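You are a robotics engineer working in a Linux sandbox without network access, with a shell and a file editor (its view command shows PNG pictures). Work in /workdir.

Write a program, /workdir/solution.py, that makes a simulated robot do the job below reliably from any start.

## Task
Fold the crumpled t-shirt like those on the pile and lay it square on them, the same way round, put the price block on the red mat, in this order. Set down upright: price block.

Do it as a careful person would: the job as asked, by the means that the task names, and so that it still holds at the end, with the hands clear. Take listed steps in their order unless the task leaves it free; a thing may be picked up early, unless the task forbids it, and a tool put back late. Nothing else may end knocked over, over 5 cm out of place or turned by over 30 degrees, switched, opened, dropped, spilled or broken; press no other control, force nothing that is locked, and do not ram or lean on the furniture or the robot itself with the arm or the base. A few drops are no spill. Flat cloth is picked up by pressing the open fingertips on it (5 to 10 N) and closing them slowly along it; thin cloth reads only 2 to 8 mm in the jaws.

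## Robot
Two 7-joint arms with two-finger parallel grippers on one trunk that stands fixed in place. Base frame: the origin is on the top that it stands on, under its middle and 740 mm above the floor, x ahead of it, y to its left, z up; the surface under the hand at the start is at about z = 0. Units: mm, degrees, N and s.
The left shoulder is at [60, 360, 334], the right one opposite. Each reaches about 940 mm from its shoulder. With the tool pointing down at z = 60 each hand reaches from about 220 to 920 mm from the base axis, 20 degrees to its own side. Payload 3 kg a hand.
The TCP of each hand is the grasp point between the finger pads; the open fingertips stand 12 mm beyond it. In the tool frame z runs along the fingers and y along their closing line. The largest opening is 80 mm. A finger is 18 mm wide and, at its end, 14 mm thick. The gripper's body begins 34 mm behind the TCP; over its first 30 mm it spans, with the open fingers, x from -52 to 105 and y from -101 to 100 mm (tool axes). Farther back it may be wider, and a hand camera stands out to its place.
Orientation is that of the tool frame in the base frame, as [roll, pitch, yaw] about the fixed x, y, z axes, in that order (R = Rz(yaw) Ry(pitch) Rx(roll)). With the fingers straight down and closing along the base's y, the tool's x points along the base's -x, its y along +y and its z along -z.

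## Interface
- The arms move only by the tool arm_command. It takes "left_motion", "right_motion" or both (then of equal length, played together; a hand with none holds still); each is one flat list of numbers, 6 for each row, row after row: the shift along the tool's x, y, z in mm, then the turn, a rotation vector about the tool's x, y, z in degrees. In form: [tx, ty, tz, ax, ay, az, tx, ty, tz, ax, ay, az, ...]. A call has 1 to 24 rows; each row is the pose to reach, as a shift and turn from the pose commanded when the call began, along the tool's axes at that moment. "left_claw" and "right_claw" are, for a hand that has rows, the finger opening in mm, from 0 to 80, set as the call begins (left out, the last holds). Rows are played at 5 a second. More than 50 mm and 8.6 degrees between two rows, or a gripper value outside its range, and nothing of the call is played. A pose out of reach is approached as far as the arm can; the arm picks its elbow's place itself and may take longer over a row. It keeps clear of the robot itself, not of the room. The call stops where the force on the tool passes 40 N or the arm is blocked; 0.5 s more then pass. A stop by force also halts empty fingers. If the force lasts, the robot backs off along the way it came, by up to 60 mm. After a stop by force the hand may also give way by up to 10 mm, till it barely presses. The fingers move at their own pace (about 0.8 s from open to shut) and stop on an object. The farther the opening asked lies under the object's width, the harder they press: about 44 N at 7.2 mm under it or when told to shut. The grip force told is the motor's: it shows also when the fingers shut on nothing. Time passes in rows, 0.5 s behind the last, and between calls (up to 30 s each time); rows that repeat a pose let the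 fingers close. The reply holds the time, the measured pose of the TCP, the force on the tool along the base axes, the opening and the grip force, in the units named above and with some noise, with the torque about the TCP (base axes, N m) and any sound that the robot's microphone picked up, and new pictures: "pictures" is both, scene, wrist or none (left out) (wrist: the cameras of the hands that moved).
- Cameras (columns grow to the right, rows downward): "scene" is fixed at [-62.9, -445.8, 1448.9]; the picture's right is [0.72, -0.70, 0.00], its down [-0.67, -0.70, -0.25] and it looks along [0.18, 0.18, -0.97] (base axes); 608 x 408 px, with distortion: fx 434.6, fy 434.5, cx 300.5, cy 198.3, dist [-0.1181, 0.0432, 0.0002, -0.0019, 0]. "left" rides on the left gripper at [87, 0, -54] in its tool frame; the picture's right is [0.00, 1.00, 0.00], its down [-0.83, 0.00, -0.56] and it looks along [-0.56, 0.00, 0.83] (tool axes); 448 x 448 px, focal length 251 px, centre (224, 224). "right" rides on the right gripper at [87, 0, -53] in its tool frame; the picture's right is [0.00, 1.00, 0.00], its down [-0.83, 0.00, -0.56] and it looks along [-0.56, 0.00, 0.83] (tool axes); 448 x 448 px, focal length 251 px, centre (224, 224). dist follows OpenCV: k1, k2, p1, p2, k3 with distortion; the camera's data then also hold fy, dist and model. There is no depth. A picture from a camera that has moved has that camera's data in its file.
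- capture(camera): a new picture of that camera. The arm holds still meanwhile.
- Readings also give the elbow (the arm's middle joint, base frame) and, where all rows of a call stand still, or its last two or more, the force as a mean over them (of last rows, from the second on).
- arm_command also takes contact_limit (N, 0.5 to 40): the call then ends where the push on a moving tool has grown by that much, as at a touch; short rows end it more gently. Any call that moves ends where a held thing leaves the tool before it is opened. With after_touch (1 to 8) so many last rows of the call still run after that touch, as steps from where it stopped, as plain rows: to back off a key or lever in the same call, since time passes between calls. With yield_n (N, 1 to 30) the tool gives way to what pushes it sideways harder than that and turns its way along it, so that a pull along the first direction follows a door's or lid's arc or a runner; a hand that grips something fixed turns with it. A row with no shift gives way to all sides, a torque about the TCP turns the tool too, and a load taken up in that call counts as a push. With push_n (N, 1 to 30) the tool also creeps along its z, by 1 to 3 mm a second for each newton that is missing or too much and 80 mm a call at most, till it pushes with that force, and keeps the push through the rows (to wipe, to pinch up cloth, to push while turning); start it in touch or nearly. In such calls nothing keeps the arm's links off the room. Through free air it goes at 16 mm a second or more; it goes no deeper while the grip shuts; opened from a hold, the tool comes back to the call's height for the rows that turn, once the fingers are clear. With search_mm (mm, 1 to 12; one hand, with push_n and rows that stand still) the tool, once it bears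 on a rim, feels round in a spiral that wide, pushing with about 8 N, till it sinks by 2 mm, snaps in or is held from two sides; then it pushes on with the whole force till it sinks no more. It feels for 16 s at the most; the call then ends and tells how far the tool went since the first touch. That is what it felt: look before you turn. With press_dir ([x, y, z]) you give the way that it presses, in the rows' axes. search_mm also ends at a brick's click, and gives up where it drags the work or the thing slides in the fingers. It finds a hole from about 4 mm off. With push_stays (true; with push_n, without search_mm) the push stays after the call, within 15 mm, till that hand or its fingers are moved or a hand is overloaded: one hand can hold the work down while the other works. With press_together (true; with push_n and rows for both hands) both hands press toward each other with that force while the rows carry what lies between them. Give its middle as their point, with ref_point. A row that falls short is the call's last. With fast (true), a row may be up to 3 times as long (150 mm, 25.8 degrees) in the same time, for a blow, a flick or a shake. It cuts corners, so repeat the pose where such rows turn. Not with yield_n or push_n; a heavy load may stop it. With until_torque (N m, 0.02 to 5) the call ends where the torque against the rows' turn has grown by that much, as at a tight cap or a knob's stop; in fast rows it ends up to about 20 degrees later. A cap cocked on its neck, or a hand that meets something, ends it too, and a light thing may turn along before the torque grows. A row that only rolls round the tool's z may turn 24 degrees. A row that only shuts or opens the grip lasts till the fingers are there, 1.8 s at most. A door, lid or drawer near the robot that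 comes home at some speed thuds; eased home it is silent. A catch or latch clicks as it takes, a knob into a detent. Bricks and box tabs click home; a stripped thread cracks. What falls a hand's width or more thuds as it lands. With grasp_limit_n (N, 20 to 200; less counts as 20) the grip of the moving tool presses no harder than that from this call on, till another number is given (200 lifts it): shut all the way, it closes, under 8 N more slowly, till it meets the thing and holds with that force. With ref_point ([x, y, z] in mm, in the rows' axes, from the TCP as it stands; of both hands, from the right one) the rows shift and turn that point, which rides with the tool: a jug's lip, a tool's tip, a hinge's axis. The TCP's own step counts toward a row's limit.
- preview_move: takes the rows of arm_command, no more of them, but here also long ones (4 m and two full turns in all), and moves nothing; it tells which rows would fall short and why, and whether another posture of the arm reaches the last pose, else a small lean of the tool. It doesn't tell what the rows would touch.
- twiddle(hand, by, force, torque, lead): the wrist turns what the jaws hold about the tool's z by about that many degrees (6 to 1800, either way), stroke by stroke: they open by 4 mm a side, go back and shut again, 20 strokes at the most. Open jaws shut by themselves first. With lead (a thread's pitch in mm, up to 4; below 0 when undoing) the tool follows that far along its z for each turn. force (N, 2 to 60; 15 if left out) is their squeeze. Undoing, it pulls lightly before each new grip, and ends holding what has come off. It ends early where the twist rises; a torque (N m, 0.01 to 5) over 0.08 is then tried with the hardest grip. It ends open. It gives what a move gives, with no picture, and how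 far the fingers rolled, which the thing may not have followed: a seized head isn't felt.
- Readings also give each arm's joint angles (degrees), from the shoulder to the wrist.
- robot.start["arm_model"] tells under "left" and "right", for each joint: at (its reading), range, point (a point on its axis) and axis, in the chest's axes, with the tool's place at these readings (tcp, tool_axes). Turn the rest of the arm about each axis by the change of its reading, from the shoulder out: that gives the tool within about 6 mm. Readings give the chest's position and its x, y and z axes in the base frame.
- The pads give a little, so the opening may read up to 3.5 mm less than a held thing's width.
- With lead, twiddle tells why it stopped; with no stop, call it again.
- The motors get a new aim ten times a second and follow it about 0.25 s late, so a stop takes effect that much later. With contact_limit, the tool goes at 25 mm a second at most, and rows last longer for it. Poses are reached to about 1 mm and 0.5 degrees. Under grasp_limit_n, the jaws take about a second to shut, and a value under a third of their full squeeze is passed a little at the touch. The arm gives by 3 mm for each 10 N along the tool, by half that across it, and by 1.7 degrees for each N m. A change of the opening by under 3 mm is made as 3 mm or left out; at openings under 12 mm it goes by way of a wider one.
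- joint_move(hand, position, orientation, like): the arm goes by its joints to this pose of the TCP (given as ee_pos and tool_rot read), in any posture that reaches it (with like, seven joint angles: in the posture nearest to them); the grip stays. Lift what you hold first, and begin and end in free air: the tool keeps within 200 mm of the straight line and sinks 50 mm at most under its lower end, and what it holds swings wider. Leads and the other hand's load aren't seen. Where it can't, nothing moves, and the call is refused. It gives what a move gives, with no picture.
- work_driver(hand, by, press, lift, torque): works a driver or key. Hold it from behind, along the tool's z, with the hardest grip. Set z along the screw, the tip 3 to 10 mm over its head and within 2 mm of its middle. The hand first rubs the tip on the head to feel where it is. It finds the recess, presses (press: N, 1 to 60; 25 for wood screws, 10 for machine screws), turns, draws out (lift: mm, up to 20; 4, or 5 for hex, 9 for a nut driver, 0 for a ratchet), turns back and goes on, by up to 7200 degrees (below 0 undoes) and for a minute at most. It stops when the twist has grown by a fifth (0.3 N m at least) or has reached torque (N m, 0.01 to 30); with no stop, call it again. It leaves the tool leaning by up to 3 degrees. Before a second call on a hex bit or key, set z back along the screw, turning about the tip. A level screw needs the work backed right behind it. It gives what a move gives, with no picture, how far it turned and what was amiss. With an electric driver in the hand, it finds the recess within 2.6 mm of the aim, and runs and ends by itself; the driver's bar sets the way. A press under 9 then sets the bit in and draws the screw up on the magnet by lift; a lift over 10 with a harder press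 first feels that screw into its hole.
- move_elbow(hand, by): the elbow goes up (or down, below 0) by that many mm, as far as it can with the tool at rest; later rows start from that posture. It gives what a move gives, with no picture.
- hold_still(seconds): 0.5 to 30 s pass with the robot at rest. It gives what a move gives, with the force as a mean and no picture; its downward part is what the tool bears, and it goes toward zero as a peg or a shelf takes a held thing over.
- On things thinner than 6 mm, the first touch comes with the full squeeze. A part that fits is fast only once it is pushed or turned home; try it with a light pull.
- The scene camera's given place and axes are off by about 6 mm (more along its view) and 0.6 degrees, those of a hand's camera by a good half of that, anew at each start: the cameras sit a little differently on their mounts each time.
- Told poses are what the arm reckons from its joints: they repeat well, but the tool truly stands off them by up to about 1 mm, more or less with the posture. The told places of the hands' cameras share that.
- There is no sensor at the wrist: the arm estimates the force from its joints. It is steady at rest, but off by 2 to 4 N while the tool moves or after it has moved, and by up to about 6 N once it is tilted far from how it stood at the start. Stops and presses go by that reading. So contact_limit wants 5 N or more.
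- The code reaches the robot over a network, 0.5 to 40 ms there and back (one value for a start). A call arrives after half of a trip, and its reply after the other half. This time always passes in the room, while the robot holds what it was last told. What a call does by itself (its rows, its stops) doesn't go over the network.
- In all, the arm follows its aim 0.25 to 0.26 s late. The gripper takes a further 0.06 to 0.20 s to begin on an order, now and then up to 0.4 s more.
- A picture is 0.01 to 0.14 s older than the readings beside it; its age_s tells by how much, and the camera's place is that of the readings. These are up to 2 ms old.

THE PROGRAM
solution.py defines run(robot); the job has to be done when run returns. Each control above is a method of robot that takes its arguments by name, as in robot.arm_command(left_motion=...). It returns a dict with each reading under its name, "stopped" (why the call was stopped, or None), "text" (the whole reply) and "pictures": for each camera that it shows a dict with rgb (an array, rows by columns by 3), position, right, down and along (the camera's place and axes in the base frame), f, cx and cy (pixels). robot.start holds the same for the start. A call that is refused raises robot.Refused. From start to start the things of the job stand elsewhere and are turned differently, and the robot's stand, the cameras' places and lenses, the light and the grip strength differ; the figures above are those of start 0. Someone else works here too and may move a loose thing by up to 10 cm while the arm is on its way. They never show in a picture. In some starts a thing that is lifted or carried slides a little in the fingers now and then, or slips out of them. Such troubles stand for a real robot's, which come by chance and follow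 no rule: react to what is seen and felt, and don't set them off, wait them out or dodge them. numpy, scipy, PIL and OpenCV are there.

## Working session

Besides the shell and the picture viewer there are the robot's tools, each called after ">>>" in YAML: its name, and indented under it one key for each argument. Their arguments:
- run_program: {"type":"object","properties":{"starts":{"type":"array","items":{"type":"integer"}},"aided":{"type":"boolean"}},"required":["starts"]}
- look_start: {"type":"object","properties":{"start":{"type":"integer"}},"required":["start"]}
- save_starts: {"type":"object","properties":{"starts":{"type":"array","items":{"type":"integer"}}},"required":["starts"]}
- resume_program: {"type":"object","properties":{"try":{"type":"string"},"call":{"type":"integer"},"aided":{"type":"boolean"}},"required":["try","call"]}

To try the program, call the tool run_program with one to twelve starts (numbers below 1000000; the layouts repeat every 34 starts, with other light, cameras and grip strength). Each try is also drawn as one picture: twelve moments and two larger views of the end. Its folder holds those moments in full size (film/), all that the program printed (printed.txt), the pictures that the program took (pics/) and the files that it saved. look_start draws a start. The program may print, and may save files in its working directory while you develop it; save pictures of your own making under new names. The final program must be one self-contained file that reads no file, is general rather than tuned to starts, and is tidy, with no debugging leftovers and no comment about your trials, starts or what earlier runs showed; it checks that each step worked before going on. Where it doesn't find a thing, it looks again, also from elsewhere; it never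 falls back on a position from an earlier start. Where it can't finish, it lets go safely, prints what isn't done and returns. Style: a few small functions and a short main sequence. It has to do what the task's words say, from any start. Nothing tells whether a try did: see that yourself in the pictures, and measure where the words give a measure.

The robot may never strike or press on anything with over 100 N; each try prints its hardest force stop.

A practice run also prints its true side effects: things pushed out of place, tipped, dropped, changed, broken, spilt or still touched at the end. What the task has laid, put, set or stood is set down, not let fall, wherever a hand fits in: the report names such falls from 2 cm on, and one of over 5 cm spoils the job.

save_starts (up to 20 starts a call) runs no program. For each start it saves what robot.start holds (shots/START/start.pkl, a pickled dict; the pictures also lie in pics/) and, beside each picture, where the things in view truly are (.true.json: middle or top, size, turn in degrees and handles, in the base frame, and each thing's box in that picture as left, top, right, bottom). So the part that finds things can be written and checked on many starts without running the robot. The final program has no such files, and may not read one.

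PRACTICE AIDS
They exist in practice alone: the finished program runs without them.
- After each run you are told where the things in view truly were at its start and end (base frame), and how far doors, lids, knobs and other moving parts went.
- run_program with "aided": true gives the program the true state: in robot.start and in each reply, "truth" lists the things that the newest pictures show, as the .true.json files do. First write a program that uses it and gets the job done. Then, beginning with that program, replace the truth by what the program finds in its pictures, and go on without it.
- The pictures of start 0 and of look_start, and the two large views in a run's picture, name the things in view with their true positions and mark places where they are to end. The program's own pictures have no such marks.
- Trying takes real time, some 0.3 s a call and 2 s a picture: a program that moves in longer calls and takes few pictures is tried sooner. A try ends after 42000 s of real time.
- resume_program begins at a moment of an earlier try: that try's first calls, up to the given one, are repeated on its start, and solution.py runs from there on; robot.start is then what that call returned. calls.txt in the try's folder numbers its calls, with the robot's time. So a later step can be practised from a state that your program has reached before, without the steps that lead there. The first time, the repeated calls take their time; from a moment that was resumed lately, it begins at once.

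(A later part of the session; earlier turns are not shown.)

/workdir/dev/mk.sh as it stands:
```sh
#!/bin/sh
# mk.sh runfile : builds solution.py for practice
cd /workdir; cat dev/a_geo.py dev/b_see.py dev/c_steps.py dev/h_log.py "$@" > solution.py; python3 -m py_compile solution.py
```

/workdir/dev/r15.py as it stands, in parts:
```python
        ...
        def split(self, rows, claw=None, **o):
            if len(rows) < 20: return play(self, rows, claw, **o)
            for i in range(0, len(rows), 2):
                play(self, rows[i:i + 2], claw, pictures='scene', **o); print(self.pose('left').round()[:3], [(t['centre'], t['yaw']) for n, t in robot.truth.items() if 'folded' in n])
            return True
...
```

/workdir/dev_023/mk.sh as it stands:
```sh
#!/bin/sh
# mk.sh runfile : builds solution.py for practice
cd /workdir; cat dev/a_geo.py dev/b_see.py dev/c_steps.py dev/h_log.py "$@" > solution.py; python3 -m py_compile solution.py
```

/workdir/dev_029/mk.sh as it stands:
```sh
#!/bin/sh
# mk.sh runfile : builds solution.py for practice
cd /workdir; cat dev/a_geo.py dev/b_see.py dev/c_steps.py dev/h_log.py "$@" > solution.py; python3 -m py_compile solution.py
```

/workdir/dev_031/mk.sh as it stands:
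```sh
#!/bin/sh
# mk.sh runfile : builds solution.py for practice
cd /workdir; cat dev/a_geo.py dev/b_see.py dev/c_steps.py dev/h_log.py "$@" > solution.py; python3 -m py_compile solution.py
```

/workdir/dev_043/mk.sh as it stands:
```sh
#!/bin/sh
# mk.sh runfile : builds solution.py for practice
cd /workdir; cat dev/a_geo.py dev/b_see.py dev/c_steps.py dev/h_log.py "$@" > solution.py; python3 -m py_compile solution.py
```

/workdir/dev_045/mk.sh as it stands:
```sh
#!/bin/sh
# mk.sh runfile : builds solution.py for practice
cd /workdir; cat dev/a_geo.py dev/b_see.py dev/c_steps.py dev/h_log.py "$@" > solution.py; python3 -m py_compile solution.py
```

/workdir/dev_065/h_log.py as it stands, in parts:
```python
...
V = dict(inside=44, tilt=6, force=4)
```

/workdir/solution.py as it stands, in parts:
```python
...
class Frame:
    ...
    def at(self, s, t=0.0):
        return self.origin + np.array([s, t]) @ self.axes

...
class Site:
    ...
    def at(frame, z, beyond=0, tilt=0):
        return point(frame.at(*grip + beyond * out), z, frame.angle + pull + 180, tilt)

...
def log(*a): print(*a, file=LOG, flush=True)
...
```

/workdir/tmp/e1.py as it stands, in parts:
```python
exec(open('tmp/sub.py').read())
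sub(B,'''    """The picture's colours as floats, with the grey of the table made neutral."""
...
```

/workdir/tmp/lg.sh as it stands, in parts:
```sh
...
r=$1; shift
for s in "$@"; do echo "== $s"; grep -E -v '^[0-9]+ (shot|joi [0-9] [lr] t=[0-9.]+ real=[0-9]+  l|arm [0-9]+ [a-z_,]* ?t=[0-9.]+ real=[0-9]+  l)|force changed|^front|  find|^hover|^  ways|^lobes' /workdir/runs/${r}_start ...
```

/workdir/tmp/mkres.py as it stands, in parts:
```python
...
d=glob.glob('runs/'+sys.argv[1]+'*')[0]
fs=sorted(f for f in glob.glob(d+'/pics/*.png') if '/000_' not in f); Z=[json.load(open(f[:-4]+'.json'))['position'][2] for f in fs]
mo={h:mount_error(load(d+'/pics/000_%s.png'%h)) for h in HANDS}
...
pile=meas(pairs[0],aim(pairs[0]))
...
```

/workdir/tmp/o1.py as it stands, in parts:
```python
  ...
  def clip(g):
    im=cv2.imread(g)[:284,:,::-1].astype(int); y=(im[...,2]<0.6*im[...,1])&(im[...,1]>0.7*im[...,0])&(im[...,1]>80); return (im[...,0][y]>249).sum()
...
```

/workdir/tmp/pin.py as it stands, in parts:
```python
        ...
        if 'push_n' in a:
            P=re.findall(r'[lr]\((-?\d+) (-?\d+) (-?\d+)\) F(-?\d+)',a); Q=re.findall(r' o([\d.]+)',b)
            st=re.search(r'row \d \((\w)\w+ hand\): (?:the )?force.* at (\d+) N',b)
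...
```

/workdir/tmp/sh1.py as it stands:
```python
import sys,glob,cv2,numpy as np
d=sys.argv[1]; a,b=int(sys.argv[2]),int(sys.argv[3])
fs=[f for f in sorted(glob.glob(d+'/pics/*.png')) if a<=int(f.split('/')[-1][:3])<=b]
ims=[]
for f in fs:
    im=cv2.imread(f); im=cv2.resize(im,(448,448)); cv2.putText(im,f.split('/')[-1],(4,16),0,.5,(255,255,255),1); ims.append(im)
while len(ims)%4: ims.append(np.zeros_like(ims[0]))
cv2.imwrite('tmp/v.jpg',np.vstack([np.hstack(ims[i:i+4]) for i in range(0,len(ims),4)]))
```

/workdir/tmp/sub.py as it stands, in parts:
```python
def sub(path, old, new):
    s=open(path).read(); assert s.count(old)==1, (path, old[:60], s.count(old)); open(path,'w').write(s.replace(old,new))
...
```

```bash
cd /workdir; for r in 110_start1057 111_start454; do grep -v "shot\|joi " runs/$r/log.txt | sed 's/ real=[0-9]*//; s/l(330.* r(/r(/' | cut -c1-120; done; python3 tmp/sh1.py runs/111_start454 1 999; ls runs/111_start454/pics | head -20
```

```text
folded [ 516. -279.] -18.4 213x188 top 24
landing [0 0]
draw -112 [-19. -50.] 65
  ways [('r', 27, 5), ('r', 28, 5), ('l', 257, 194)] 
7 arm 11  t=265.9  r(462 -344 20) F2 o65.8 j21,3,147,35
8 arm 1  t=266.7  r(462 -344 19) F2 o65.8 j21,3,147,35
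9 arm 5  t=268.2  r(484 -320 21) F8 o6.7 j23,4,143,33
leans [-13]
10 arm 24  t=273.5  r(323 -503 106) F0 o6.4 j-6,-21,165,0
11 arm 3  t=274.6  r(300 -531 97) F-1 o6.4 j-5,-24,166,-3
pushed 1452 [4.]
landing [0 0]
13 arm 4  t=276.0  r(275 -562 70) F2 o6.4 j1,-27,165,0
14 arm 8  t=278.7  r(269 -584 110) F-2 o30.5 j-6,-30,163,-7
15 arm 4  t=280.0  r(270 -583 181) F-1 o80.1 j-22,-29,162,-15
folded [ 317. -503.] -16.7 211x201 top 64
square [-102.  -83.] [ 93. 106.]
folded [ 164. -142.] 172.9 213x208 top 18
landing [0 0]
draw -103 [-14. -59.] 64
  ways [('r', 22, 9), ('r', 22, 9), ('l', 36, 8)] 
7 arm 11  t=328.7  r(196 -54 18) F1 o64.1 j16,0,160,0
8 arm 1  t=329.4  r(196 -54 18) F2 o64.1 j16,0,160,0
9 arm 5  t=331.4  r(185 -83 19) F6 o6.0 j14,1,166,0
REBITE ['right']
10 arm 4  t=332.7  r(185 -84 42) F0 o30.0 j8,1,167,0
11 arm 11  t=335.4  r(193 -61 18) F3 o77.5 j16,2,161,-1
12 arm 1  t=336.2  r(193 -61 18) F2 o77.5 j16,2,161,-1
13 arm 6  t=337.9  r(180 -96 20) F6 o5.5 j13,1,168,-2
leans [1]
14 arm 24  t=343.2  r(263 136 111) F0 o5.5 j19,3,130,0
15 arm 4  t=344.5  r(280 185 99) F-1 o5.5 j27,4,119,-2
pushed 2173 [3.]
landing [0 0]
17 arm 4  t=345.9  r(294 220 71) F0 o5.5 j35,4,109,-3
18 arm 8  t=348.2  r(302 241 113) F-1 o28.6 j33,3,104,-1
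19 arm 5  t=349.7  r(328 226 182) F-1 o79.7 j26,4,105,-1
folded [262. 107.] 172.7 211x308 top 58
square [ -98. -100.] [ 91. 146.]
205_right.json
205_right.png
207_right.json
207_right.png
209_right.json
209_right.png
222_right.json
222_right.png
230_left.json
230_left.png
232_left.json
232_left.png
234_left.json
234_left.png
236_left.json
236_left.png
```

View /workdir/tmp/v.jpg

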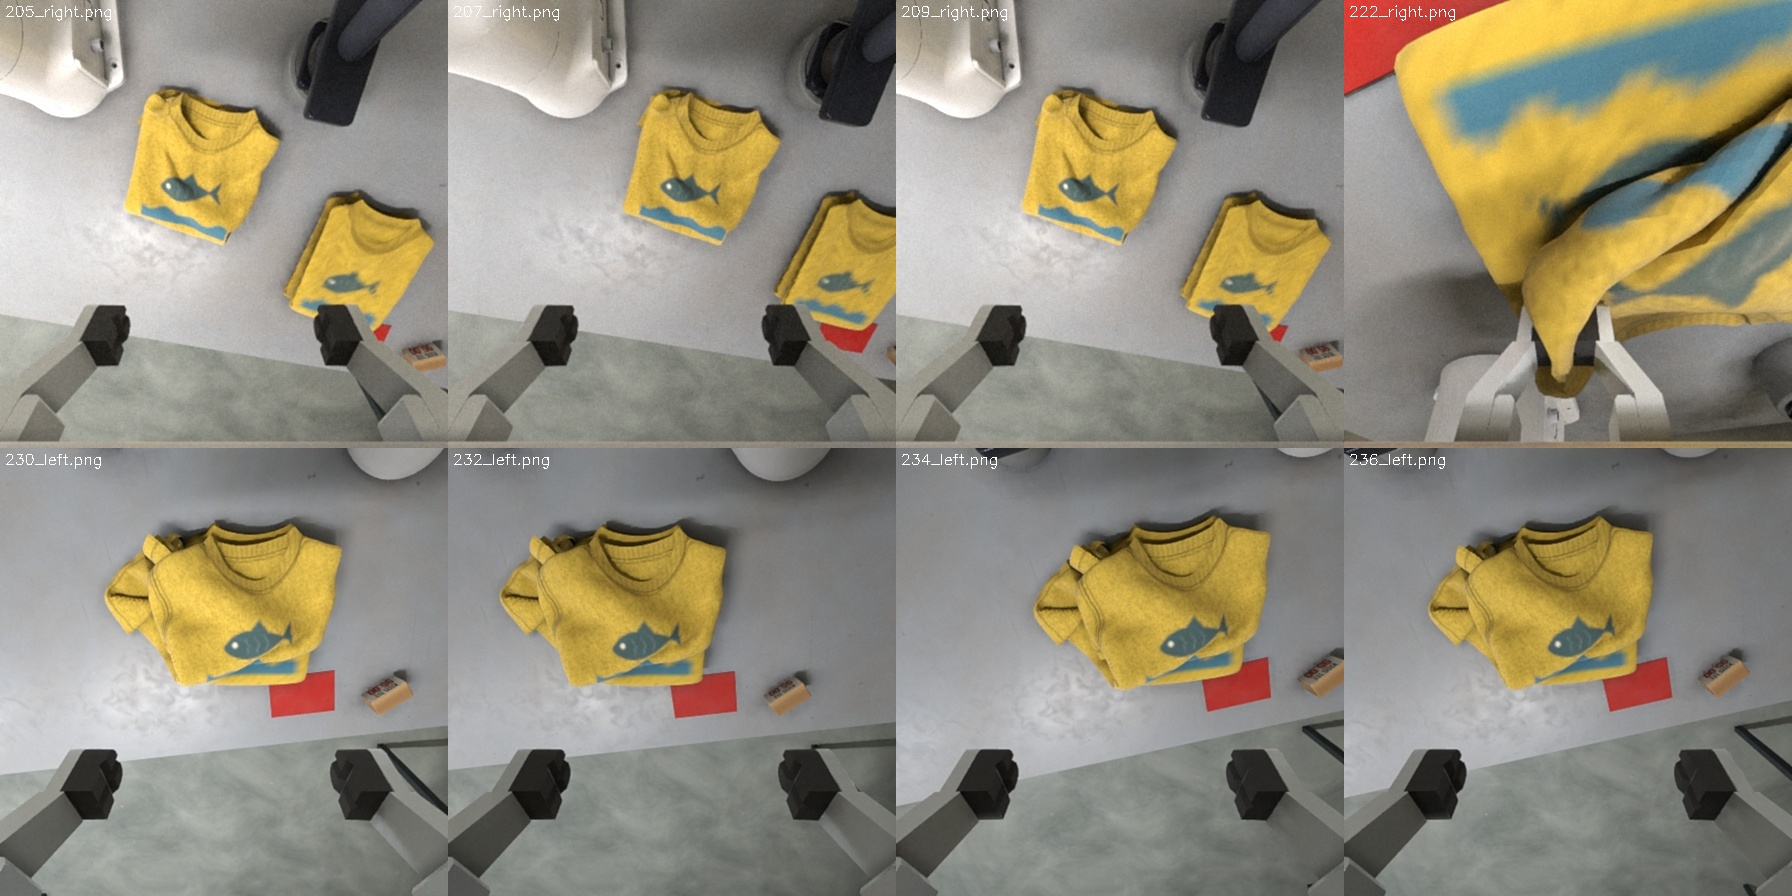

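```bash
cd /workdir && cp dev_105/c_steps.py dev/c_steps.py && python3 dev/final.py && cmp solution.py tmp/final_105.py && echo same && python3 tmp/chk.py
```

```text
1268 lines
same
long open_out 28
long tow 30
unused def run
1269 lines; over 130: 24 over 140: []
```

>>> run_program:
  starts: [1066,1067,1068,1069,1070,1071,1072,1073,1074,1075,1076,1077]

```text
start 1066: the program ran to its end; ended at 353 s after 188 calls; force stops 0; side effects: none; picture: runs/112_start1066/film.png
truly, at the start (base frame, mm): yellow t-shirt middle [315.0, -203.0, 28.0], its own corners (two of the hem, then the upper outer ends) [[366.0, -245.0, 2.0], [375.0, -153.0, 2.0], [358.0, -116.0, 1.0], [322.0, -296.0, 1.0]], the middle of its top edge [232.0, -144.0, 2.0], 20% lying open; price block middle [436.0, 358.0, 17.0], turned -60.0 degrees; red mat top [425.0, 225.0, 3.0], turned 90.0 degrees; folded yellow t-shirt middle [273.0, 151.0, 31.0], turned 83.0 degrees; folded yellow t-shirt middle [263.0, 155.0, 10.0], turned 80.0 degrees
truly, at the end (base frame, mm): yellow t-shirt middle [278.0, 145.0, 54.0], its own corners (two of the hem, then the upper outer ends) [[180.0, 136.0, 55.0], [197.0, 198.0, 51.0], [257.0, 126.0, 52.0], [246.0, 61.0, 45.0]], the middle of its top edge [175.0, 171.0, 46.0], 26% lying open; price block middle [425.0, 239.0, 20.0], turned -120.0 degrees; red mat top [425.0, 225.0, 3.0], turned 90.0 degrees
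Done.

start 1067: the program ran to its end; ended at 319 s after 182 calls; force stops 0; side effects: none; picture: runs/112_start1067/film.png
truly, at the start (base frame, mm): yellow t-shirt middle [249.0, -111.0, 28.0], its own corners (two of the hem, then the upper outer ends) [[190.0, -83.0, 2.0], [204.0, -174.0, 2.0], [229.0, -206.0, 1.0], [219.0, -23.0, 1.0]], the middle of its top edge [344.0, -148.0, 2.0], 20% lying open; price block middle [45.0, -767.0, 17.0], turned 48.0 degrees; red mat top [25.0, -575.0, 3.0], turned -90.0 degrees; folded yellow t-shirt middle [333.0, -551.0, 31.0], turned -60.0 degrees; folded yellow t-shirt middle [339.0, -546.0, 10.0], turned -63.0 degrees
truly, at the end (base frame, mm): yellow t-shirt middle [324.0, -551.0, 55.0], its own corners (two of the hem, then the upper outer ends) [[395.0, -479.0, 51.0], [404.0, -531.0, 51.0], [366.0, -619.0, 55.0], [295.0, -498.0, 50.0]], the middle of its top edge [422.0, -502.0, 44.0], 27% lying open; price block middle [23.0, -574.0, 20.0], turned 90.0 degrees; red mat top [25.0, -575.0, 3.0], turned -90.0 degrees
Done.

start 1068: the program ran to its end; ended at 318 s after 183 calls; force stops 0; side effects: none; picture: runs/112_start1068/film.png
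truly, at the start (base frame, mm): yellow t-shirt middle [204.0, -81.0, 28.0], its own corners (two of the hem, then the upper outer ends) [[138.0, -74.0, 2.0], [182.0, -155.0, 2.0], [217.0, -176.0, 1.0], [146.0, -7.0, 1.0]], the middle of its top edge [305.0, -83.0, 2.0], 20% lying open; price block middle [116.0, -693.0, 17.0], turned 145.0 degrees; red mat top [25.0, -575.0, 3.0], turned -90.0 degrees
truly, at the end (base frame, mm): yellow t-shirt middle [346.0, -544.0, 57.0], its own corners (two of the hem, then the upper outer ends) [[448.0, -549.0, 51.0], [413.0, -592.0, 59.0], [332.0, -582.0, 50.0], [360.0, -483.0, 65.0]], the middle of its top edge [444.0, -592.0, 57.0], 26% lying open; price block middle [23.0, -576.0, 20.0], turned 90.0 degrees; red mat top [25.0, -575.0, 3.0], turned -90.0 degrees
Done.

start 1069: the program ran to its end; ended at 335 s after 182 calls; force stops 0; side effects: none; picture: runs/112_start1069/film.png
truly, at the start (base frame, mm): yellow t-shirt middle [206.0, -46.0, 28.0], its own corners (two of the hem, then the upper outer ends) [[142.0, -32.0, 2.0], [177.0, -117.0, 2.0], [209.0, -142.0, 1.0], [156.0, 33.0, 1.0]], the middle of its top edge [307.0, -58.0, 2.0], 20% lying open; price block middle [-17.0, -713.0, 17.0], turned -150.0 degrees; red mat top [25.0, -575.0, 3.0], turned -90.0 degrees; folded yellow t-shirt middle [274.0, -512.0, 31.0], turned -77.0 degrees; folded yellow t-shirt middle [284.0, -500.0, 10.0], turned -79.0 degrees
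truly, at the end (base frame, mm): yellow t-shirt middle [247.0, -500.0, 54.0], its own corners (two of the hem, then the upper outer ends) [[324.0, -443.0, 51.0], [340.0, -489.0, 55.0], [241.0, -525.0, 58.0], [217.0, -436.0, 50.0]], the middle of its top edge [354.0, -462.0, 50.0], 26% lying open; price block middle [24.0, -575.0, 20.0], turned -90.0 degrees; red mat top [25.0, -575.0, 3.0], turned -90.0 degrees
Done.

start 1070: the program ran to its end; ended at 325 s after 182 calls; force stops 0; side effects: none; picture: runs/112_start1070/film.png
truly, at the start (base frame, mm): yellow t-shirt middle [181.0, -131.0, 28.0], its own corners (two of the hem, then the upper outer ends) [[116.0, -124.0, 2.0], [158.0, -205.0, 2.0], [192.0, -227.0, 1.0], [124.0, -57.0, 1.0]], the middle of its top edge [282.0, -136.0, 2.0], 20% lying open; price block middle [74.0, -712.0, 17.0], turned -175.0 degrees; red mat top [25.0, -575.0, 3.0], turned -90.0 degrees; folded yellow t-shirt middle [235.0, -560.0, 31.0], turned -92.0 degrees; folded yellow t-shirt middle [245.0, -560.0, 10.0], turned -95.0 degrees
truly, at the end (base frame, mm): yellow t-shirt middle [228.0, -557.0, 54.0], its own corners (two of the hem, then the upper outer ends) [[316.0, -539.0, 51.0], [300.0, -612.0, 50.0], [208.0, -591.0, 47.0], [243.0, -518.0, 51.0]], the middle of its top edge [335.0, -576.0, 44.0], 27% lying open; price block middle [25.0, -573.0, 20.0], turned -135.0 degrees; red mat top [25.0, -575.0, 3.0], turned -90.0 degrees
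Done.

start 1071: the program ran to its end; ended at 481 s after 270 calls; force stops 0; side effects: none; picture: runs/112_start1071/film.png
truly, at the start (base frame, mm): yellow t-shirt middle [266.0, 122.0, 28.0], its own corners (two of the hem, then the upper outer ends) [[332.0, 115.0, 2.0], [288.0, 196.0, 2.0], [253.0, 217.0, 1.0], [324.0, 49.0, 1.0]], the middle of its top edge [165.0, 124.0, 2.0], 20% lying open; price block middle [326.0, 787.0, 17.0], turned 147.0 degrees; red mat top [375.0, 575.0, 3.0], turned 90.0 degrees; folded yellow t-shirt middle [177.0, 593.0, 31.0], turned 58.0 degrees
truly, at the end (base frame, mm): yellow t-shirt middle [178.0, 586.0, 54.0], its own corners (two of the hem, then the upper outer ends) [[94.0, 615.0, 51.0], [124.0, 662.0, 50.0], [156.0, 560.0, 50.0], [153.0, 532.0, 59.0]], the middle of its top edge [90.0, 649.0, 44.0], 28% lying open; price block middle [375.0, 573.0, 20.0], turned 90.0 degrees; red mat top [375.0, 575.0, 3.0], turned 90.0 degrees
Done.

start 1072: the program ran to its end; ended at 360 s after 206 calls; force stops 0; side effects: none; picture: runs/112_start1072/film.png
truly, at the start (base frame, mm): yellow t-shirt middle [228.0, -106.0, 28.0], its own corners (two of the hem, then the upper outer ends) [[177.0, -65.0, 2.0], [169.0, -156.0, 2.0], [185.0, -193.0, 1.0], [220.0, -13.0, 1.0]], the middle of its top edge [311.0, -165.0, 2.0], 21% lying open; price block middle [-10.0, -831.0, 17.0], turned -147.0 degrees; red mat top [25.0, -575.0, 3.0], turned -90.0 degrees; folded yellow t-shirt middle [199.0, -587.0, 31.0], turned -122.0 degrees; folded yellow t-shirt middle [207.0, -584.0, 10.0], turned -124.0 degrees
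truly, at the end (base frame, mm): yellow t-shirt middle [206.0, -582.0, 55.0], its own corners (two of the hem, then the upper outer ends) [[299.0, -616.0, 52.0], [274.0, -643.0, 53.0], [191.0, -588.0, 52.0], [242.0, -512.0, 61.0]], the middle of its top edge [295.0, -641.0, 47.0], 26% lying open; price block middle [25.0, -590.0, 20.0], turned -120.0 degrees; red mat top [25.0, -575.0, 3.0], turned -90.0 degrees
Done.

start 1073: the program ran to its end; ended at 319 s after 183 calls; force stops 0; side effects: none; picture: runs/112_start1073/film.png
truly, at the start (base frame, mm): yellow t-shirt middle [235.0, -67.0, 28.0], its own corners (two of the hem, then the upper outer ends) [[173.0, -47.0, 2.0], [198.0, -135.0, 2.0], [227.0, -164.0, 1.0], [195.0, 17.0, 1.0]], the middle of its top edge [334.0, -92.0, 2.0], 21% lying open; price block middle [144.0, -635.0, 17.0], turned 40.0 degrees; red mat top [25.0, -575.0, 3.0], turned -90.0 degrees
truly, at the end (base frame, mm): yellow t-shirt middle [347.0, -543.0, 55.0], its own corners (two of the hem, then the upper outer ends) [[446.0, -530.0, 52.0], [403.0, -612.0, 51.0], [318.0, -607.0, 50.0], [341.0, -483.0, 57.0]], the middle of its top edge [445.0, -584.0, 43.0], 27% lying open; price block middle [25.0, -573.0, 20.0], turned 89.0 degrees; red mat top [25.0, -575.0, 3.0], turned -90.0 degrees
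Done.

start 1074: the program ran to its end; ended at 385 s after 196 calls; force stops 0; side effects: none; picture: runs/112_start1074/film.png
truly, at the start (base frame, mm): yellow t-shirt middle [121.0, 106.0, 28.0], its own corners (two of the hem, then the upper outer ends) [[180.0, 79.0, 2.0], [167.0, 169.0, 2.0], [140.0, 201.0, 1.0], [152.0, 18.0, 1.0]], the middle of its top edge [26.0, 142.0, 2.0], 20% lying open; price block middle [273.0, 655.0, 17.0], turned 165.0 degrees; red mat top [275.0, 525.0, 3.0], turned 90.0 degrees
truly, at the end (base frame, mm): yellow t-shirt middle [265.0, -129.0, 15.0], its own corners (two of the hem, then the upper outer ends) [[201.0, -143.0, 10.0], [208.0, -108.0, 9.0], [164.0, -93.0, 23.0], [198.0, -157.0, 10.0]], the middle of its top edge [300.0, -133.0, 19.0], 23% lying open; price block middle [273.0, 655.0, 17.0], turned 165.0 degrees; red mat top [275.0, 525.0, 3.0], turned 90.0 degrees
Stopped, because no print shows on the folded shirt. Not done: lay it square on the pile; put the price block on the red mat.

start 1075: the program ran to its end; ended at 372 s after 211 calls; force stops 0; side effects: none; picture: runs/112_start1075/film.png
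truly, at the start (base frame, mm): yellow t-shirt middle [286.0, -9.0, 28.0], its own corners (two of the hem, then the upper outer ends) [[351.0, -22.0, 2.0], [314.0, 63.0, 2.0], [282.0, 87.0, 1.0], [337.0, -87.0, 1.0]], the middle of its top edge [185.0, 2.0, 2.0], 20% lying open; price block middle [392.0, 667.0, 17.0], turned -30.0 degrees; red mat top [425.0, 525.0, 3.0], turned 90.0 degrees; folded yellow t-shirt middle [185.0, 596.0, 31.0], turned 96.0 degrees; folded yellow t-shirt middle [173.0, 588.0, 10.0], turned 93.0 degrees
truly, at the end (base frame, mm): yellow t-shirt middle [185.0, 595.0, 54.0], its own corners (two of the hem, then the upper outer ends) [[104.0, 560.0, 51.0], [84.0, 641.0, 52.0], [178.0, 602.0, 53.0], [201.0, 525.0, 51.0]], the middle of its top edge [80.0, 581.0, 44.0], 28% lying open; price block middle [424.0, 509.0, 20.0], turned -91.0 degrees; red mat top [425.0, 525.0, 3.0], turned 90.0 degrees
Done.

start 1076: the program ran to its end; ended at 312 s after 183 calls; force stops 0; side effects: none; picture: runs/112_start1076/film.png
truly, at the start (base frame, mm): yellow t-shirt middle [247.0, -140.0, 28.0], its own corners (two of the hem, then the upper outer ends) [[182.0, -143.0, 2.0], [236.0, -217.0, 2.0], [273.0, -233.0, 1.0], [180.0, -75.0, 1.0]], the middle of its top edge [349.0, -129.0, 2.0], 21% lying open; price block middle [24.0, -717.0, 17.0], turned -107.0 degrees; red mat top [25.0, -575.0, 3.0], turned -90.0 degrees
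truly, at the end (base frame, mm): yellow t-shirt middle [272.0, -476.0, 56.0], its own corners (two of the hem, then the upper outer ends) [[355.0, -508.0, 54.0], [322.0, -540.0, 52.0], [264.0, -476.0, 47.0], [306.0, -431.0, 50.0]], the middle of its top edge [359.0, -537.0, 43.0], 26% lying open; price block middle [24.0, -575.0, 20.0], turned -90.0 degrees; red mat top [25.0, -575.0, 3.0], turned -90.0 degrees
Done.

start 1077: the program ran to its end; ended at 348 s after 187 calls; force stops 0; side effects: none; picture: runs/112_start1077/film.png
truly, at the start (base frame, mm): yellow t-shirt middle [302.0, -274.0, 28.0], its own corners (two of the hem, then the upper outer ends) [[367.0, -275.0, 2.0], [317.0, -199.0, 2.0], [280.0, -180.0, 1.0], [366.0, -342.0, 1.0]], the middle of its top edge [200.0, -281.0, 2.0], 21% lying open; price block middle [456.0, 343.0, 17.0], turned 89.0 degrees; red mat top [425.0, 225.0, 3.0], turned 90.0 degrees; folded yellow t-shirt middle [219.0, 135.0, 31.0], turned 70.0 degrees
truly, at the end (base frame, mm): yellow t-shirt middle [237.0, 140.0, 55.0], its own corners (two of the hem, then the upper outer ends) [[141.0, 133.0, 51.0], [176.0, 186.0, 57.0], [253.0, 164.0, 46.0], [231.0, 134.0, 46.0]], the middle of its top edge [137.0, 181.0, 43.0], 28% lying open; price block middle [425.0, 225.0, 20.0], turned 90.0 degrees; red mat top [425.0, 225.0, 3.0], turned 90.0 degrees
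Done.
```

```bash
cd /workdir; python3 tmp/pk4.py 112 | tail -12; python3 tmp/peep.py 112 | tail -12; python3 tmp/prn.py 112 | tail -12; python3 tmp/end.py 112 | tail -12; cp tmp/v.jpg tmp/v_end112.jpg
```

```text
112_start1066 L12 pull -102 pushed 0 mid [ 3. -3.] turn -1 size [205. 194.] pk [222. 195.] -0
112_start1067 L13 pull -147 pushed None mid [-1.  3.] turn -3 size [211. 185.] pk [223. 184.] 1
112_start1068 L14 pull -107 pushed -3 mid [ 4. -2.] turn 2 size [200. 188.] pk [219. 184.] 1
112_start1069 L15 pull -147 pushed None mid [-13.  13.] turn 8 size [225. 197.] pk [218. 188.] -1
112_start1070 L16 pull -142 pushed 0 mid [2. 2.] turn -2 size [212. 194.] pk [217. 197.] -1
112_start1071 L17 pull 157 pushed None mid [ 0. -1.] turn -1 size [211. 188.] pk [221. 195.] 1
112_start1072 L18 pull -162 pushed None mid [-0.  1.] turn 1 size [209. 180.] pk [215. 186.] 0
112_start1073 L19 pull -102 pushed 0 mid [2. 9.] turn 3 size [204. 202.] pk [223. 189.] -0
112_start1075 L21 pull 132 pushed 0 mid [ 6. -2.] turn 1 size [216. 194.] pk [225. 197.] 2
112_start1076 L22 pull -107 pushed 0 mid [-4.  1.] turn 2 size [207. 194.] pk [220. 185.] -0
112_start1077 L23 pull -83 pushed -16 mid [ -7. -11.] turn 1 size [211. 192.] pk [224. 196.] 0
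112_start1066 pile [224. 183.] packet [222. 196.] stack [215. 199.] sticks out [[2, 5], [2, 2]]
112_start1067 pile [225. 187.] packet [221. 184.] stack [217. 186.] sticks out [[2, 2], [1, 1]]
112_start1068 pile [224. 184.] packet [220. 184.] stack [216. 192.] sticks out [[3, 1], [3, 4]]
112_start1069 pile [224. 185.] packet [218. 188.] stack [230. 200.] sticks out [[2, 1], [2, 2]]
112_start1070 pile [222. 182.] packet [216. 197.] stack [221. 195.] sticks out [[2, 2], [2, 2]]
112_start1071 pile [224. 184.] packet [221. 194.] stack [222. 192.] sticks out [[4, 2], [2, 3]]
112_start1072 pile [225. 185.] packet [215. 186.] stack [216. 186.] sticks out [[7, 1], [6, 1]]
112_start1073 pile [224. 184.] packet [222. 190.] stack [217. 211.] sticks out [[2, 1], [7, 1]]
112_start1075 pile [225. 185.] packet [225. 197.] stack [227. 196.] sticks out [[2, 2], [3, 2]]
112_start1076 pile [224. 183.] packet [219. 186.] stack [214. 198.] sticks out [[3, 1], [3, 1]]
112_start1077 pile [225. 185.] packet [225. 196.] stack [224. 197.] sticks out [[2, 1], [2, 3]]
1066 L12 pile 2044 t0 ratio 1.07..1.78 t [4]
1067 L13 pile 2584 t-1 ratio 1.06..1.24 t [9]
1068 L14 pile 2188 t-1 ratio 1.04..1.33 t [0]
1069 L15 pile 2276 t-1 ratio 1.21..1.33 t [0]
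1070 L16 pile 2168 t-1 ratio 1.24..1.24 t [2]
1071 L17 pile 1992 t-3 ratio 0.99..1.48 t [-2]
1072 L18 pile 2080 t-1 ratio 1.15..1.37 t [-3]
1073 L19 pile 2236 t-1 ratio 1.11..1.18 t [12]
runs/112_start1074 ValueError('min() iterable argument is empty')
1075 L21 pile 2368 t-1 ratio 1.12..2.33 t [9]
1076 L22 pile 1864 t-2 ratio 1.39..1.52 t [4]
1077 L23 pile 2044 t-2 ratio 1.23..2.19 t [-2]
112_start1066 whole 215x199 edges [14 -5 -9  0] Done.
112_start1067 whole 217x186 edges [  8   6 -11   2] Done.
112_start1068 whole 216x191 edges [ 19  -2 -10  -2] Done.
112_start1069 whole 229x199 edges [-11   9 -16  15] Done.
112_start1070 whole 220x194 edges [11 -1 -6  4] Done.
112_start1071 whole 222x192 edges [ 9  0 -9 -1] Done.
112_start1072 whole 215x186 edges [  9   5 -10  -4] Done.
112_start1073 whole 216x211 edges [ 15   2 -11  16] Done.
runs/112_start1074 -- Failed('it is not where it was seen before')
112_start1075 whole 227x196 edges [13 -5  0  0] Done.
112_start1076 whole 213x198 edges [  7  -2 -15   3] Done.
112_start1077 whole 223x196 edges [  2 -12 -18  -9] Done.
```

View /workdir/tmp/v_end112.jpg

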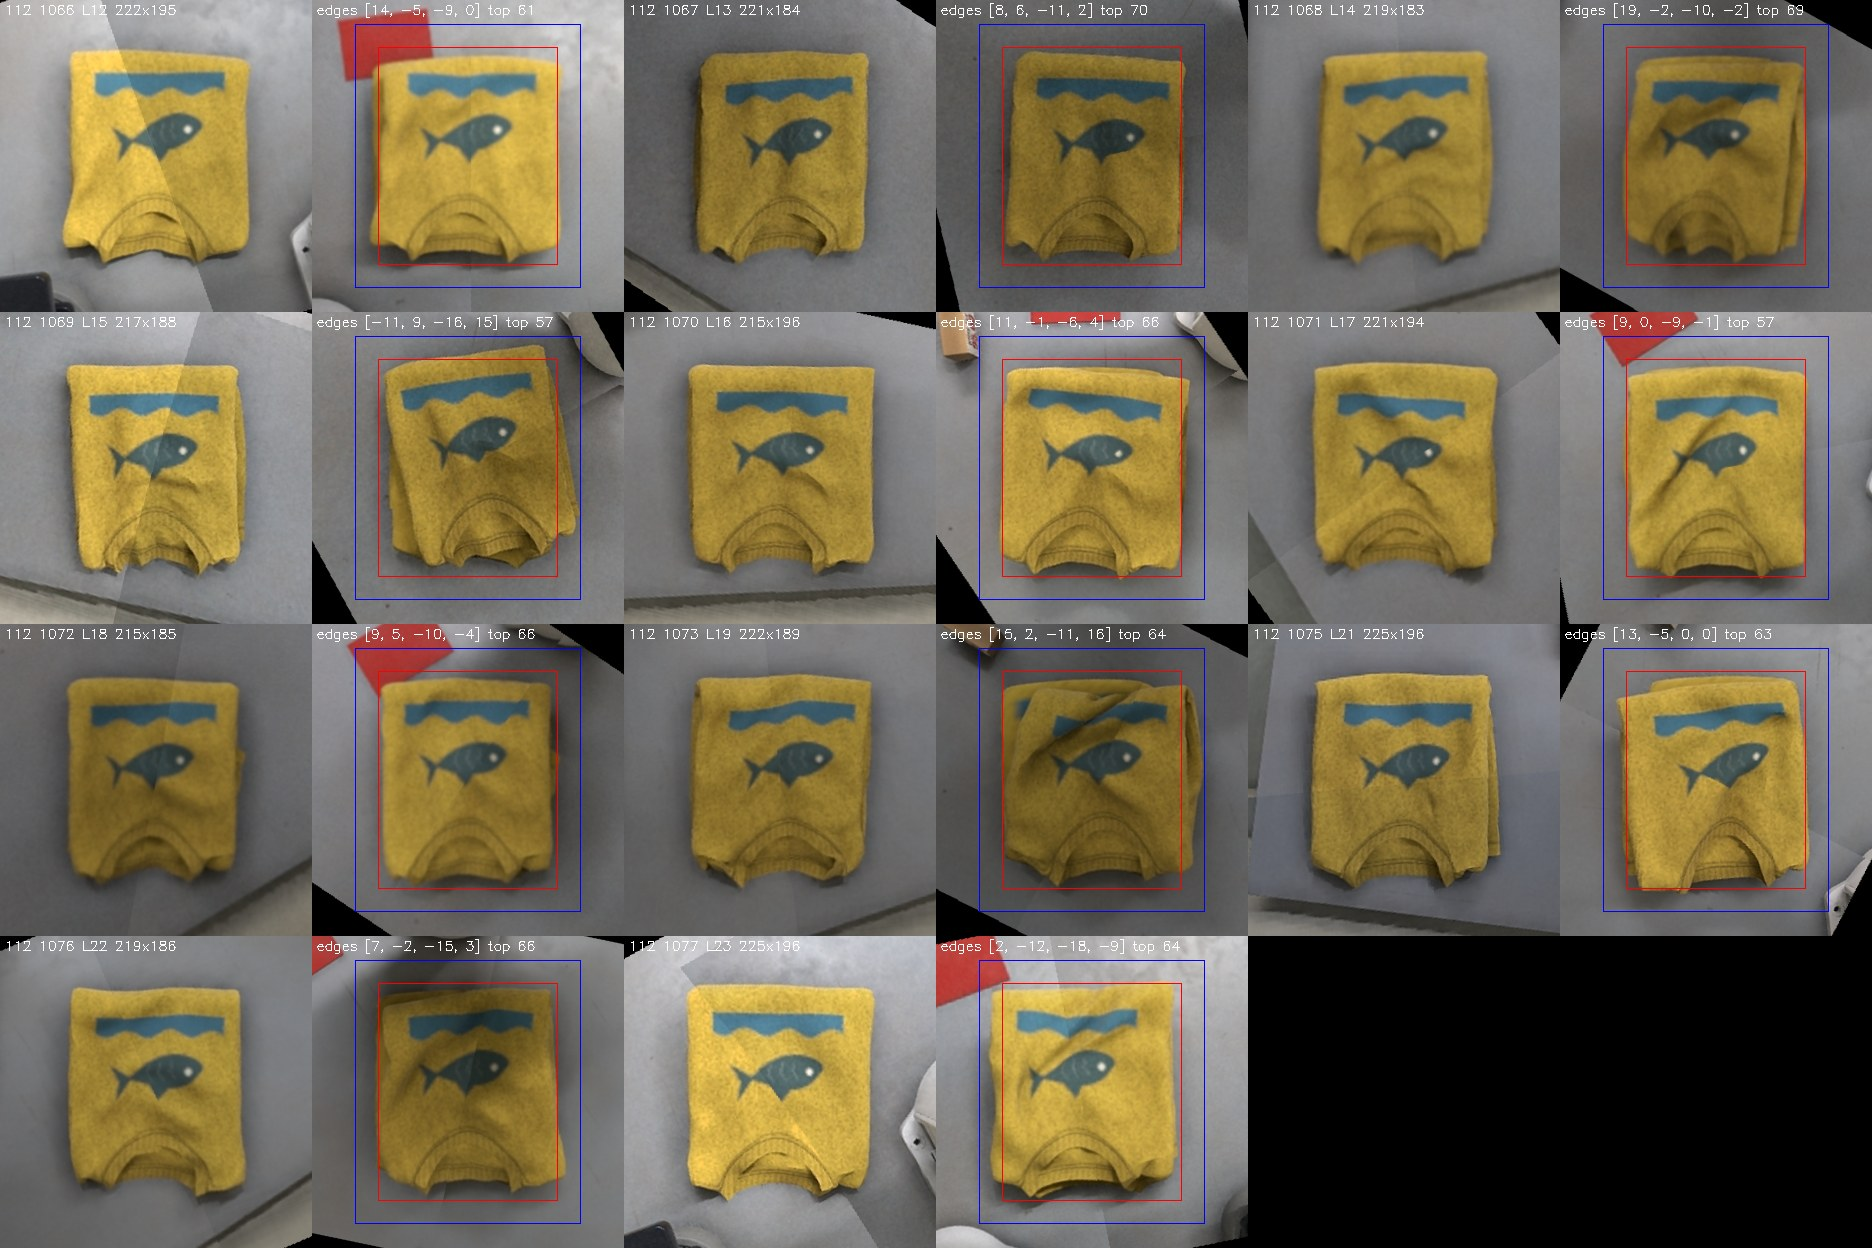

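```bash
cd /workdir && for f in runs/*/solution.py; do n=$(echo $f | cut -c6-8); grep -h "track += \[at(\|track, top = \|track.append(at\|^V = \|track = \[at(" $f | md5sum | cut -c1-6 | sed "s|$| $f|"; done | awk '!s[$1]++{print $2}' | while read f; do echo "== $f"; grep -h "track += \[at(\|track, top = \|track.append(at\|^V = \|track = \[at(" $f | cut -c1-200; done | tail -70
```

```text
== runs/004_start3/solution.py
== runs/032_start1/solution.py
    track = [at(0, 22, width / 2, 8), at(0, 40), at(25, pile.top + lift - 10), at(far - 100, pile.top + lift), at(far - 30, pile.top + 62),
== runs/036_start1/solution.py
    track = [at(0, 22, width / 2, tilt), at(0, 40), at(25, pile.top + lift - 10), at(far - 100, pile.top + lift), at(far - 30, pile.top + 62),
== runs/039_start1/solution.py
    track = [at(0, 22, width / 2, 8), at(0, 40), at(25, top + 70), at(far - 100, top + 80), at(far - 30, top + 62),
== runs/045_start12/solution.py
    track, top = [at(packet, 22, width / 2, 8), at(packet, 40), at(packet, pile.top + 70, 25)], pile.top
        track.append(at(frame, top + 78))
    track += [at(goal, top + 62, -18), at(goal, top + 52, 5), at(goal, top + 35, 19), at(goal, top + 37, 39)]
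== runs/049_start68/solution.py
    track, top = [at(packet, 22, width / 2, 6), at(packet, 40), at(packet, pile.top + 70, 25)], pile.top
        track.append(at(frame, top + 78))
    track += [at(goal, top + 62, -29), at(goal, top + 52, -6), at(goal, top + 35, 8), at(goal, top + 37, 28)]
== runs/054_start137/solution.py
    track, top = [at(packet, 22, width / 2, 6), at(packet, 40), at(packet, pile.top + 70, 25)], pile.top
        track.append(at(frame, top + 78, 0, 22 * (bend is None and norm(frame.origin - goal.origin) < 200)))
    track += [at(goal, top + 62, -29), at(goal, top + 52, -6), at(goal, top + 35, 8), at(goal, top + 37, 28)]
== runs/064_start240/solution.py
    track, top = [at(packet, 22, width / 2, 6), at(packet, 40), at(packet, pile.top + 70, 25)], pile.top
        track.append(at(frame, top + 78))
    track += [at(goal, top + 62, -29), at(goal, top + 52, -6), at(goal, top + 35, 8), at(goal, top + 37, wipe)]
== runs/065_start243/solution.py
    track, top = [at(packet, 22, width / 2, V['tilt']), at(packet, 40), at(packet, pile.top + 70, 25)], pile.top
        track.append(at(frame, top + 78))
    track += [at(goal, top + 62, -29), at(goal, top + 52, -6), at(goal, top + 35, 8), at(goal, top + 37, wipe)]
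V = dict(inside=44, tilt=6, force=4)
== runs/078_start449/solution.py
    track, top = [at(packet, 22, width / 2, 6), at(packet, 40), at(packet, pile.top + 70, 25)], pile.top
        track.append(at(frame, top + 78))
    track += [at(aim, top + 62, -29), at(aim, top + 52, -6), at(aim, top + 35, 8), at(aim, top + 37, wipe)]
```

```bash
cd /workdir && python3 tmp/mkres.py 112_start1073 && cp dev/r18.py dev/r18_1073.py && python3 - <<'EOF'
exec(open('tmp/sub.py').read())
sub(C,"at(packet, pile.top + 70, 25)], pile.top","at(packet, pile.top + 70 + V['up'], 25, V['tilt'])], pile.top")
sub(C,"track.append(at(frame, top + 78))","track.append(at(frame, top + 78 + V['up'], 0, V['tilt']))")
sub(C,"track += [at(aim, top + 62, -29), at(aim, top + 52, -6), at(aim, top + 35, 8), at(aim, top + 37, wipe)]",
      "track += [at(aim, top + z, b, V['tilt']) for z, b in V['down'] + [(37, wipe)]]")
EOF
cat > tmp/var.sh <<'EOF'
#!/bin/sh
# var.sh main "overrides"
cd /workdir; echo "V = dict(up=0, tilt=0, down=[(62, -29), (52, -6), (35, 8)]); V.update($2)" > dev/v.py; sh dev/mk.sh dev/v.py dev/$1.py
EOF
cat > tmp/res.py <<'EOF'
import sys,glob,cv2,re,numpy as np
ims=[]
for r in sys.argv[1:]:
    d=glob.glob('runs/'+r+'*')[0]; fs=sorted(glob.glob(d+'/pics/*.png'))
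    v=re.findall(r'V.update\((.*)\)',open(d+'/solution.py').read()); L=open(d+'/log.txt').read().split('\n')
    print(d[5:],v,[l for l in L if l.startswith(('draw','leans','square','REB','FAIL','  ways'))],min(float(x) for x in re.findall(r' o([\d.]+)',' '.join(L))))
    a=cv2.resize(cv2.imread(fs[-2])[30:300,90:360],(460,460),interpolation=cv2.INTER_CUBIC); a=np.clip(a*(120/a.mean()),0,255).astype(np.uint8)
    cv2.putText(a,d[5:]+' '+''.join(v)[:40],(4,16),0,.5,(255,255,255),1); ims.append(a)
n=min(4,len(ims))
while len(ims)%n: ims.append(np.zeros_like(ims[0]))
cv2.imwrite('tmp/v.jpg',np.vstack([np.hstack(ims[i:i+n]) for i in range(0,len(ims),n)]))
EOF
sh tmp/var.sh r18_1073 "tilt=22"
```

```text
runs/112_start1073 resume at 143 pull -102 front 679.0
```

>>> resume_program:
  try: "112_start1073"
  call: 143

```text
start 1073: the program ran to its end; ended at 281 s after 19 calls; force stops 0; side effects: none; picture: runs/113_start1073/film.png
truly, at the start (base frame, mm): yellow t-shirt middle [235.0, -67.0, 28.0], its own corners (two of the hem, then the upper outer ends) [[173.0, -47.0, 2.0], [198.0, -135.0, 2.0], [227.0, -164.0, 1.0], [195.0, 17.0, 1.0]], the middle of its top edge [334.0, -92.0, 2.0], 21% lying open; price block middle [144.0, -635.0, 17.0], turned 40.0 degrees; red mat top [25.0, -575.0, 3.0], turned -90.0 degrees
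truly, at the end (base frame, mm): yellow t-shirt middle [349.0, -532.0, 51.0], its own corners (two of the hem, then the upper outer ends) [[446.0, -507.0, 44.0], [411.0, -596.0, 56.0], [325.0, -597.0, 50.0], [338.0, -472.0, 46.0]], the middle of its top edge [449.0, -570.0, 43.0], 26% lying open; price block middle [144.0, -635.0, 17.0], turned 40.0 degrees; red mat top [25.0, -575.0, 3.0], turned -90.0 degrees; folded yellow t-shirt middle [340.0, -583.0, 31.0], turned -106.0 degrees; folded yellow t-shirt middle [355.0, -567.0, 10.0], turned -111.0 degrees
False
```

```bash
cd /workdir; python3 tmp/res.py 113; grep -v "shot\|joi " runs/113_start1073/log.txt | sed 's/ real=[0-9]*//; s/l(330.* r(/r(/' | cut -c1-120; grep Frame.__init dev/r18_1073.py; sh tmp/var.sh r18_1073 "up=22, down=[(88, -50), (66, -16), (50, -2), (35, 8)]"; grep -n "left_over=3" solution.py
```

```text
113_start1073 ['tilt=22'] ['draw -102 [-11. -51.] 63', "  ways [('r', 24, 2), ('r', 32, 9), ('l', 424, 358)] ", 'leans [-1]', 'square [-101.  -88.] [ 96. 112.]'] 6.7
folded [ 501. -307.] -19.7 221x189 top 27
landing [0 0]
draw -102 [-11. -51.] 63
  ways [('r', 24, 2), ('r', 32, 9), ('l', 424, 358)] 
7 arm 11  t=263.5  r(457 -377 19) F4 o62.6 j21,3,151,44
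8 arm 1  t=264.2  r(457 -378 19) F4 o62.6 j21,3,151,44
9 arm 5  t=266.2  r(475 -350 21) F7 o7.2 j22,1,149,42
leans [-1]
10 arm 24  t=271.5  r(349 -550 103) F-1 o6.7 j0,-17,160,43
11 arm 3  t=272.6  r(332 -581 96) F-2 o7.0 j1,-20,158,43
pushed 4 []
landing [0 0]
13 arm 4  t=274.0  r(314 -612 70) F1 o7.0 j9,-21,154,48
14 arm 8  t=276.3  r(294 -642 108) F-1 o31.9 j2,-27,154,34
15 arm 5  t=277.9  r(295 -643 179) F-1 o80.0 j-10,-27,154,19
folded [ 347. -553.] -15.9 218x225 top 66
square [-101.  -88.] [ 96. 112.]
    Frame.__init__(pile, [345.3, -560.1], -19.57)
1003:    last = lead(arms, ways_along(tracks, site.pile, steady=12), inward, 50, left_over=3, rake=rake)
1150:    last = lead(arms, ways, track[0][3], width, left_over=3, thick=5.5 if by_side else 3, step=14)
```

View /workdir/tmp/v.jpg

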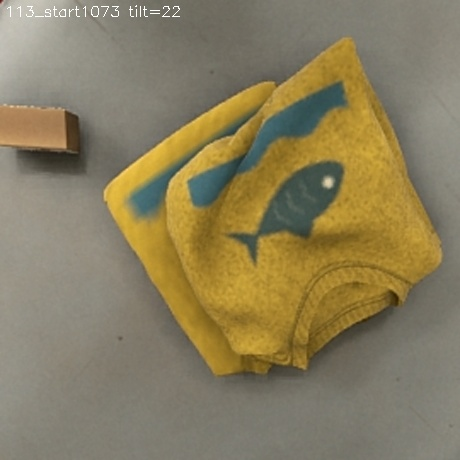

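>>> resume_program:
  try: "112_start1073"
  call: 143

```text
start 1073: the program ran to its end; ended at 282 s after 19 calls; force stops 0; side effects: none; picture: runs/114_start1073/film.png
truly, at the start (base frame, mm): yellow t-shirt middle [235.0, -67.0, 28.0], its own corners (two of the hem, then the upper outer ends) [[173.0, -47.0, 2.0], [198.0, -135.0, 2.0], [227.0, -164.0, 1.0], [195.0, 17.0, 1.0]], the middle of its top edge [334.0, -92.0, 2.0], 21% lying open; price block middle [144.0, -635.0, 17.0], turned 40.0 degrees; red mat top [25.0, -575.0, 3.0], turned -90.0 degrees
truly, at the end (base frame, mm): yellow t-shirt middle [349.0, -544.0, 56.0], its own corners (two of the hem, then the upper outer ends) [[447.0, -531.0, 51.0], [403.0, -612.0, 53.0], [319.0, -608.0, 52.0], [343.0, -483.0, 58.0]], the middle of its top edge [446.0, -587.0, 43.0], 27% lying open; price block middle [144.0, -635.0, 17.0], turned 40.0 degrees; red mat top [25.0, -575.0, 3.0], turned -90.0 degrees; folded yellow t-shirt middle [348.0, -564.0, 31.0], turned -109.0 degrees
True
```

```bash
cd /workdir && sh tmp/var.sh r18_1073 "up=-22, down=[(52, -29), (46, -6), (35, 6)]"
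```

```text
(no output)
```

>>> resume_program:
  try: "112_start1073"
  call: 143

```text
start 1073: the program ran to its end; ended at 281 s after 19 calls; force stops 0; side effects: none; picture: runs/115_start1073/film.png
truly, at the start (base frame, mm): yellow t-shirt middle [235.0, -67.0, 28.0], its own corners (two of the hem, then the upper outer ends) [[173.0, -47.0, 2.0], [198.0, -135.0, 2.0], [227.0, -164.0, 1.0], [195.0, 17.0, 1.0]], the middle of its top edge [334.0, -92.0, 2.0], 21% lying open; price block middle [144.0, -635.0, 17.0], turned 40.0 degrees; red mat top [25.0, -575.0, 3.0], turned -90.0 degrees
truly, at the end (base frame, mm): yellow t-shirt middle [344.0, -553.0, 55.0], its own corners (two of the hem, then the upper outer ends) [[436.0, -557.0, 52.0], [403.0, -616.0, 50.0], [318.0, -609.0, 50.0], [335.0, -502.0, 56.0]], the middle of its top edge [446.0, -591.0, 43.0], 27% lying open; price block middle [144.0, -635.0, 17.0], turned 40.0 degrees; red mat top [25.0, -575.0, 3.0], turned -90.0 degrees; folded yellow t-shirt middle [342.0, -578.0, 31.0], turned -109.0 degrees
True
```

```bash
cd /workdir; python3 tmp/res.py 113 114 115
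```

```text
113_start1073 ['tilt=22'] ['draw -102 [-11. -51.] 63', "  ways [('r', 24, 2), ('r', 32, 9), ('l', 424, 358)] ", 'leans [-1]', 'square [-101.  -88.] [ 96. 112.]'] 6.7
114_start1073 ['up=22, down=[(88, -50), (66, -16), (50, -2), (35, 8)]'] ['draw -102 [-11. -51.] 63', "  ways [('r', 16, 2), ('r', 16, 2), ('l', 400, 337)] ", 'leans [-2]', 'square [-96. -84.] [ 97. 109.]'] 6.7
115_start1073 ['up=-22, down=[(52, -29), (46, -6), (35, 6)]'] ['draw -102 [-11. -51.] 63', "  ways [('r', 16, 2), ('r', 16, 2), ('l', 401, 342)] ", 'leans [-1]', 'square [-97. -89.] [ 99. 100.]'] 7.8
```

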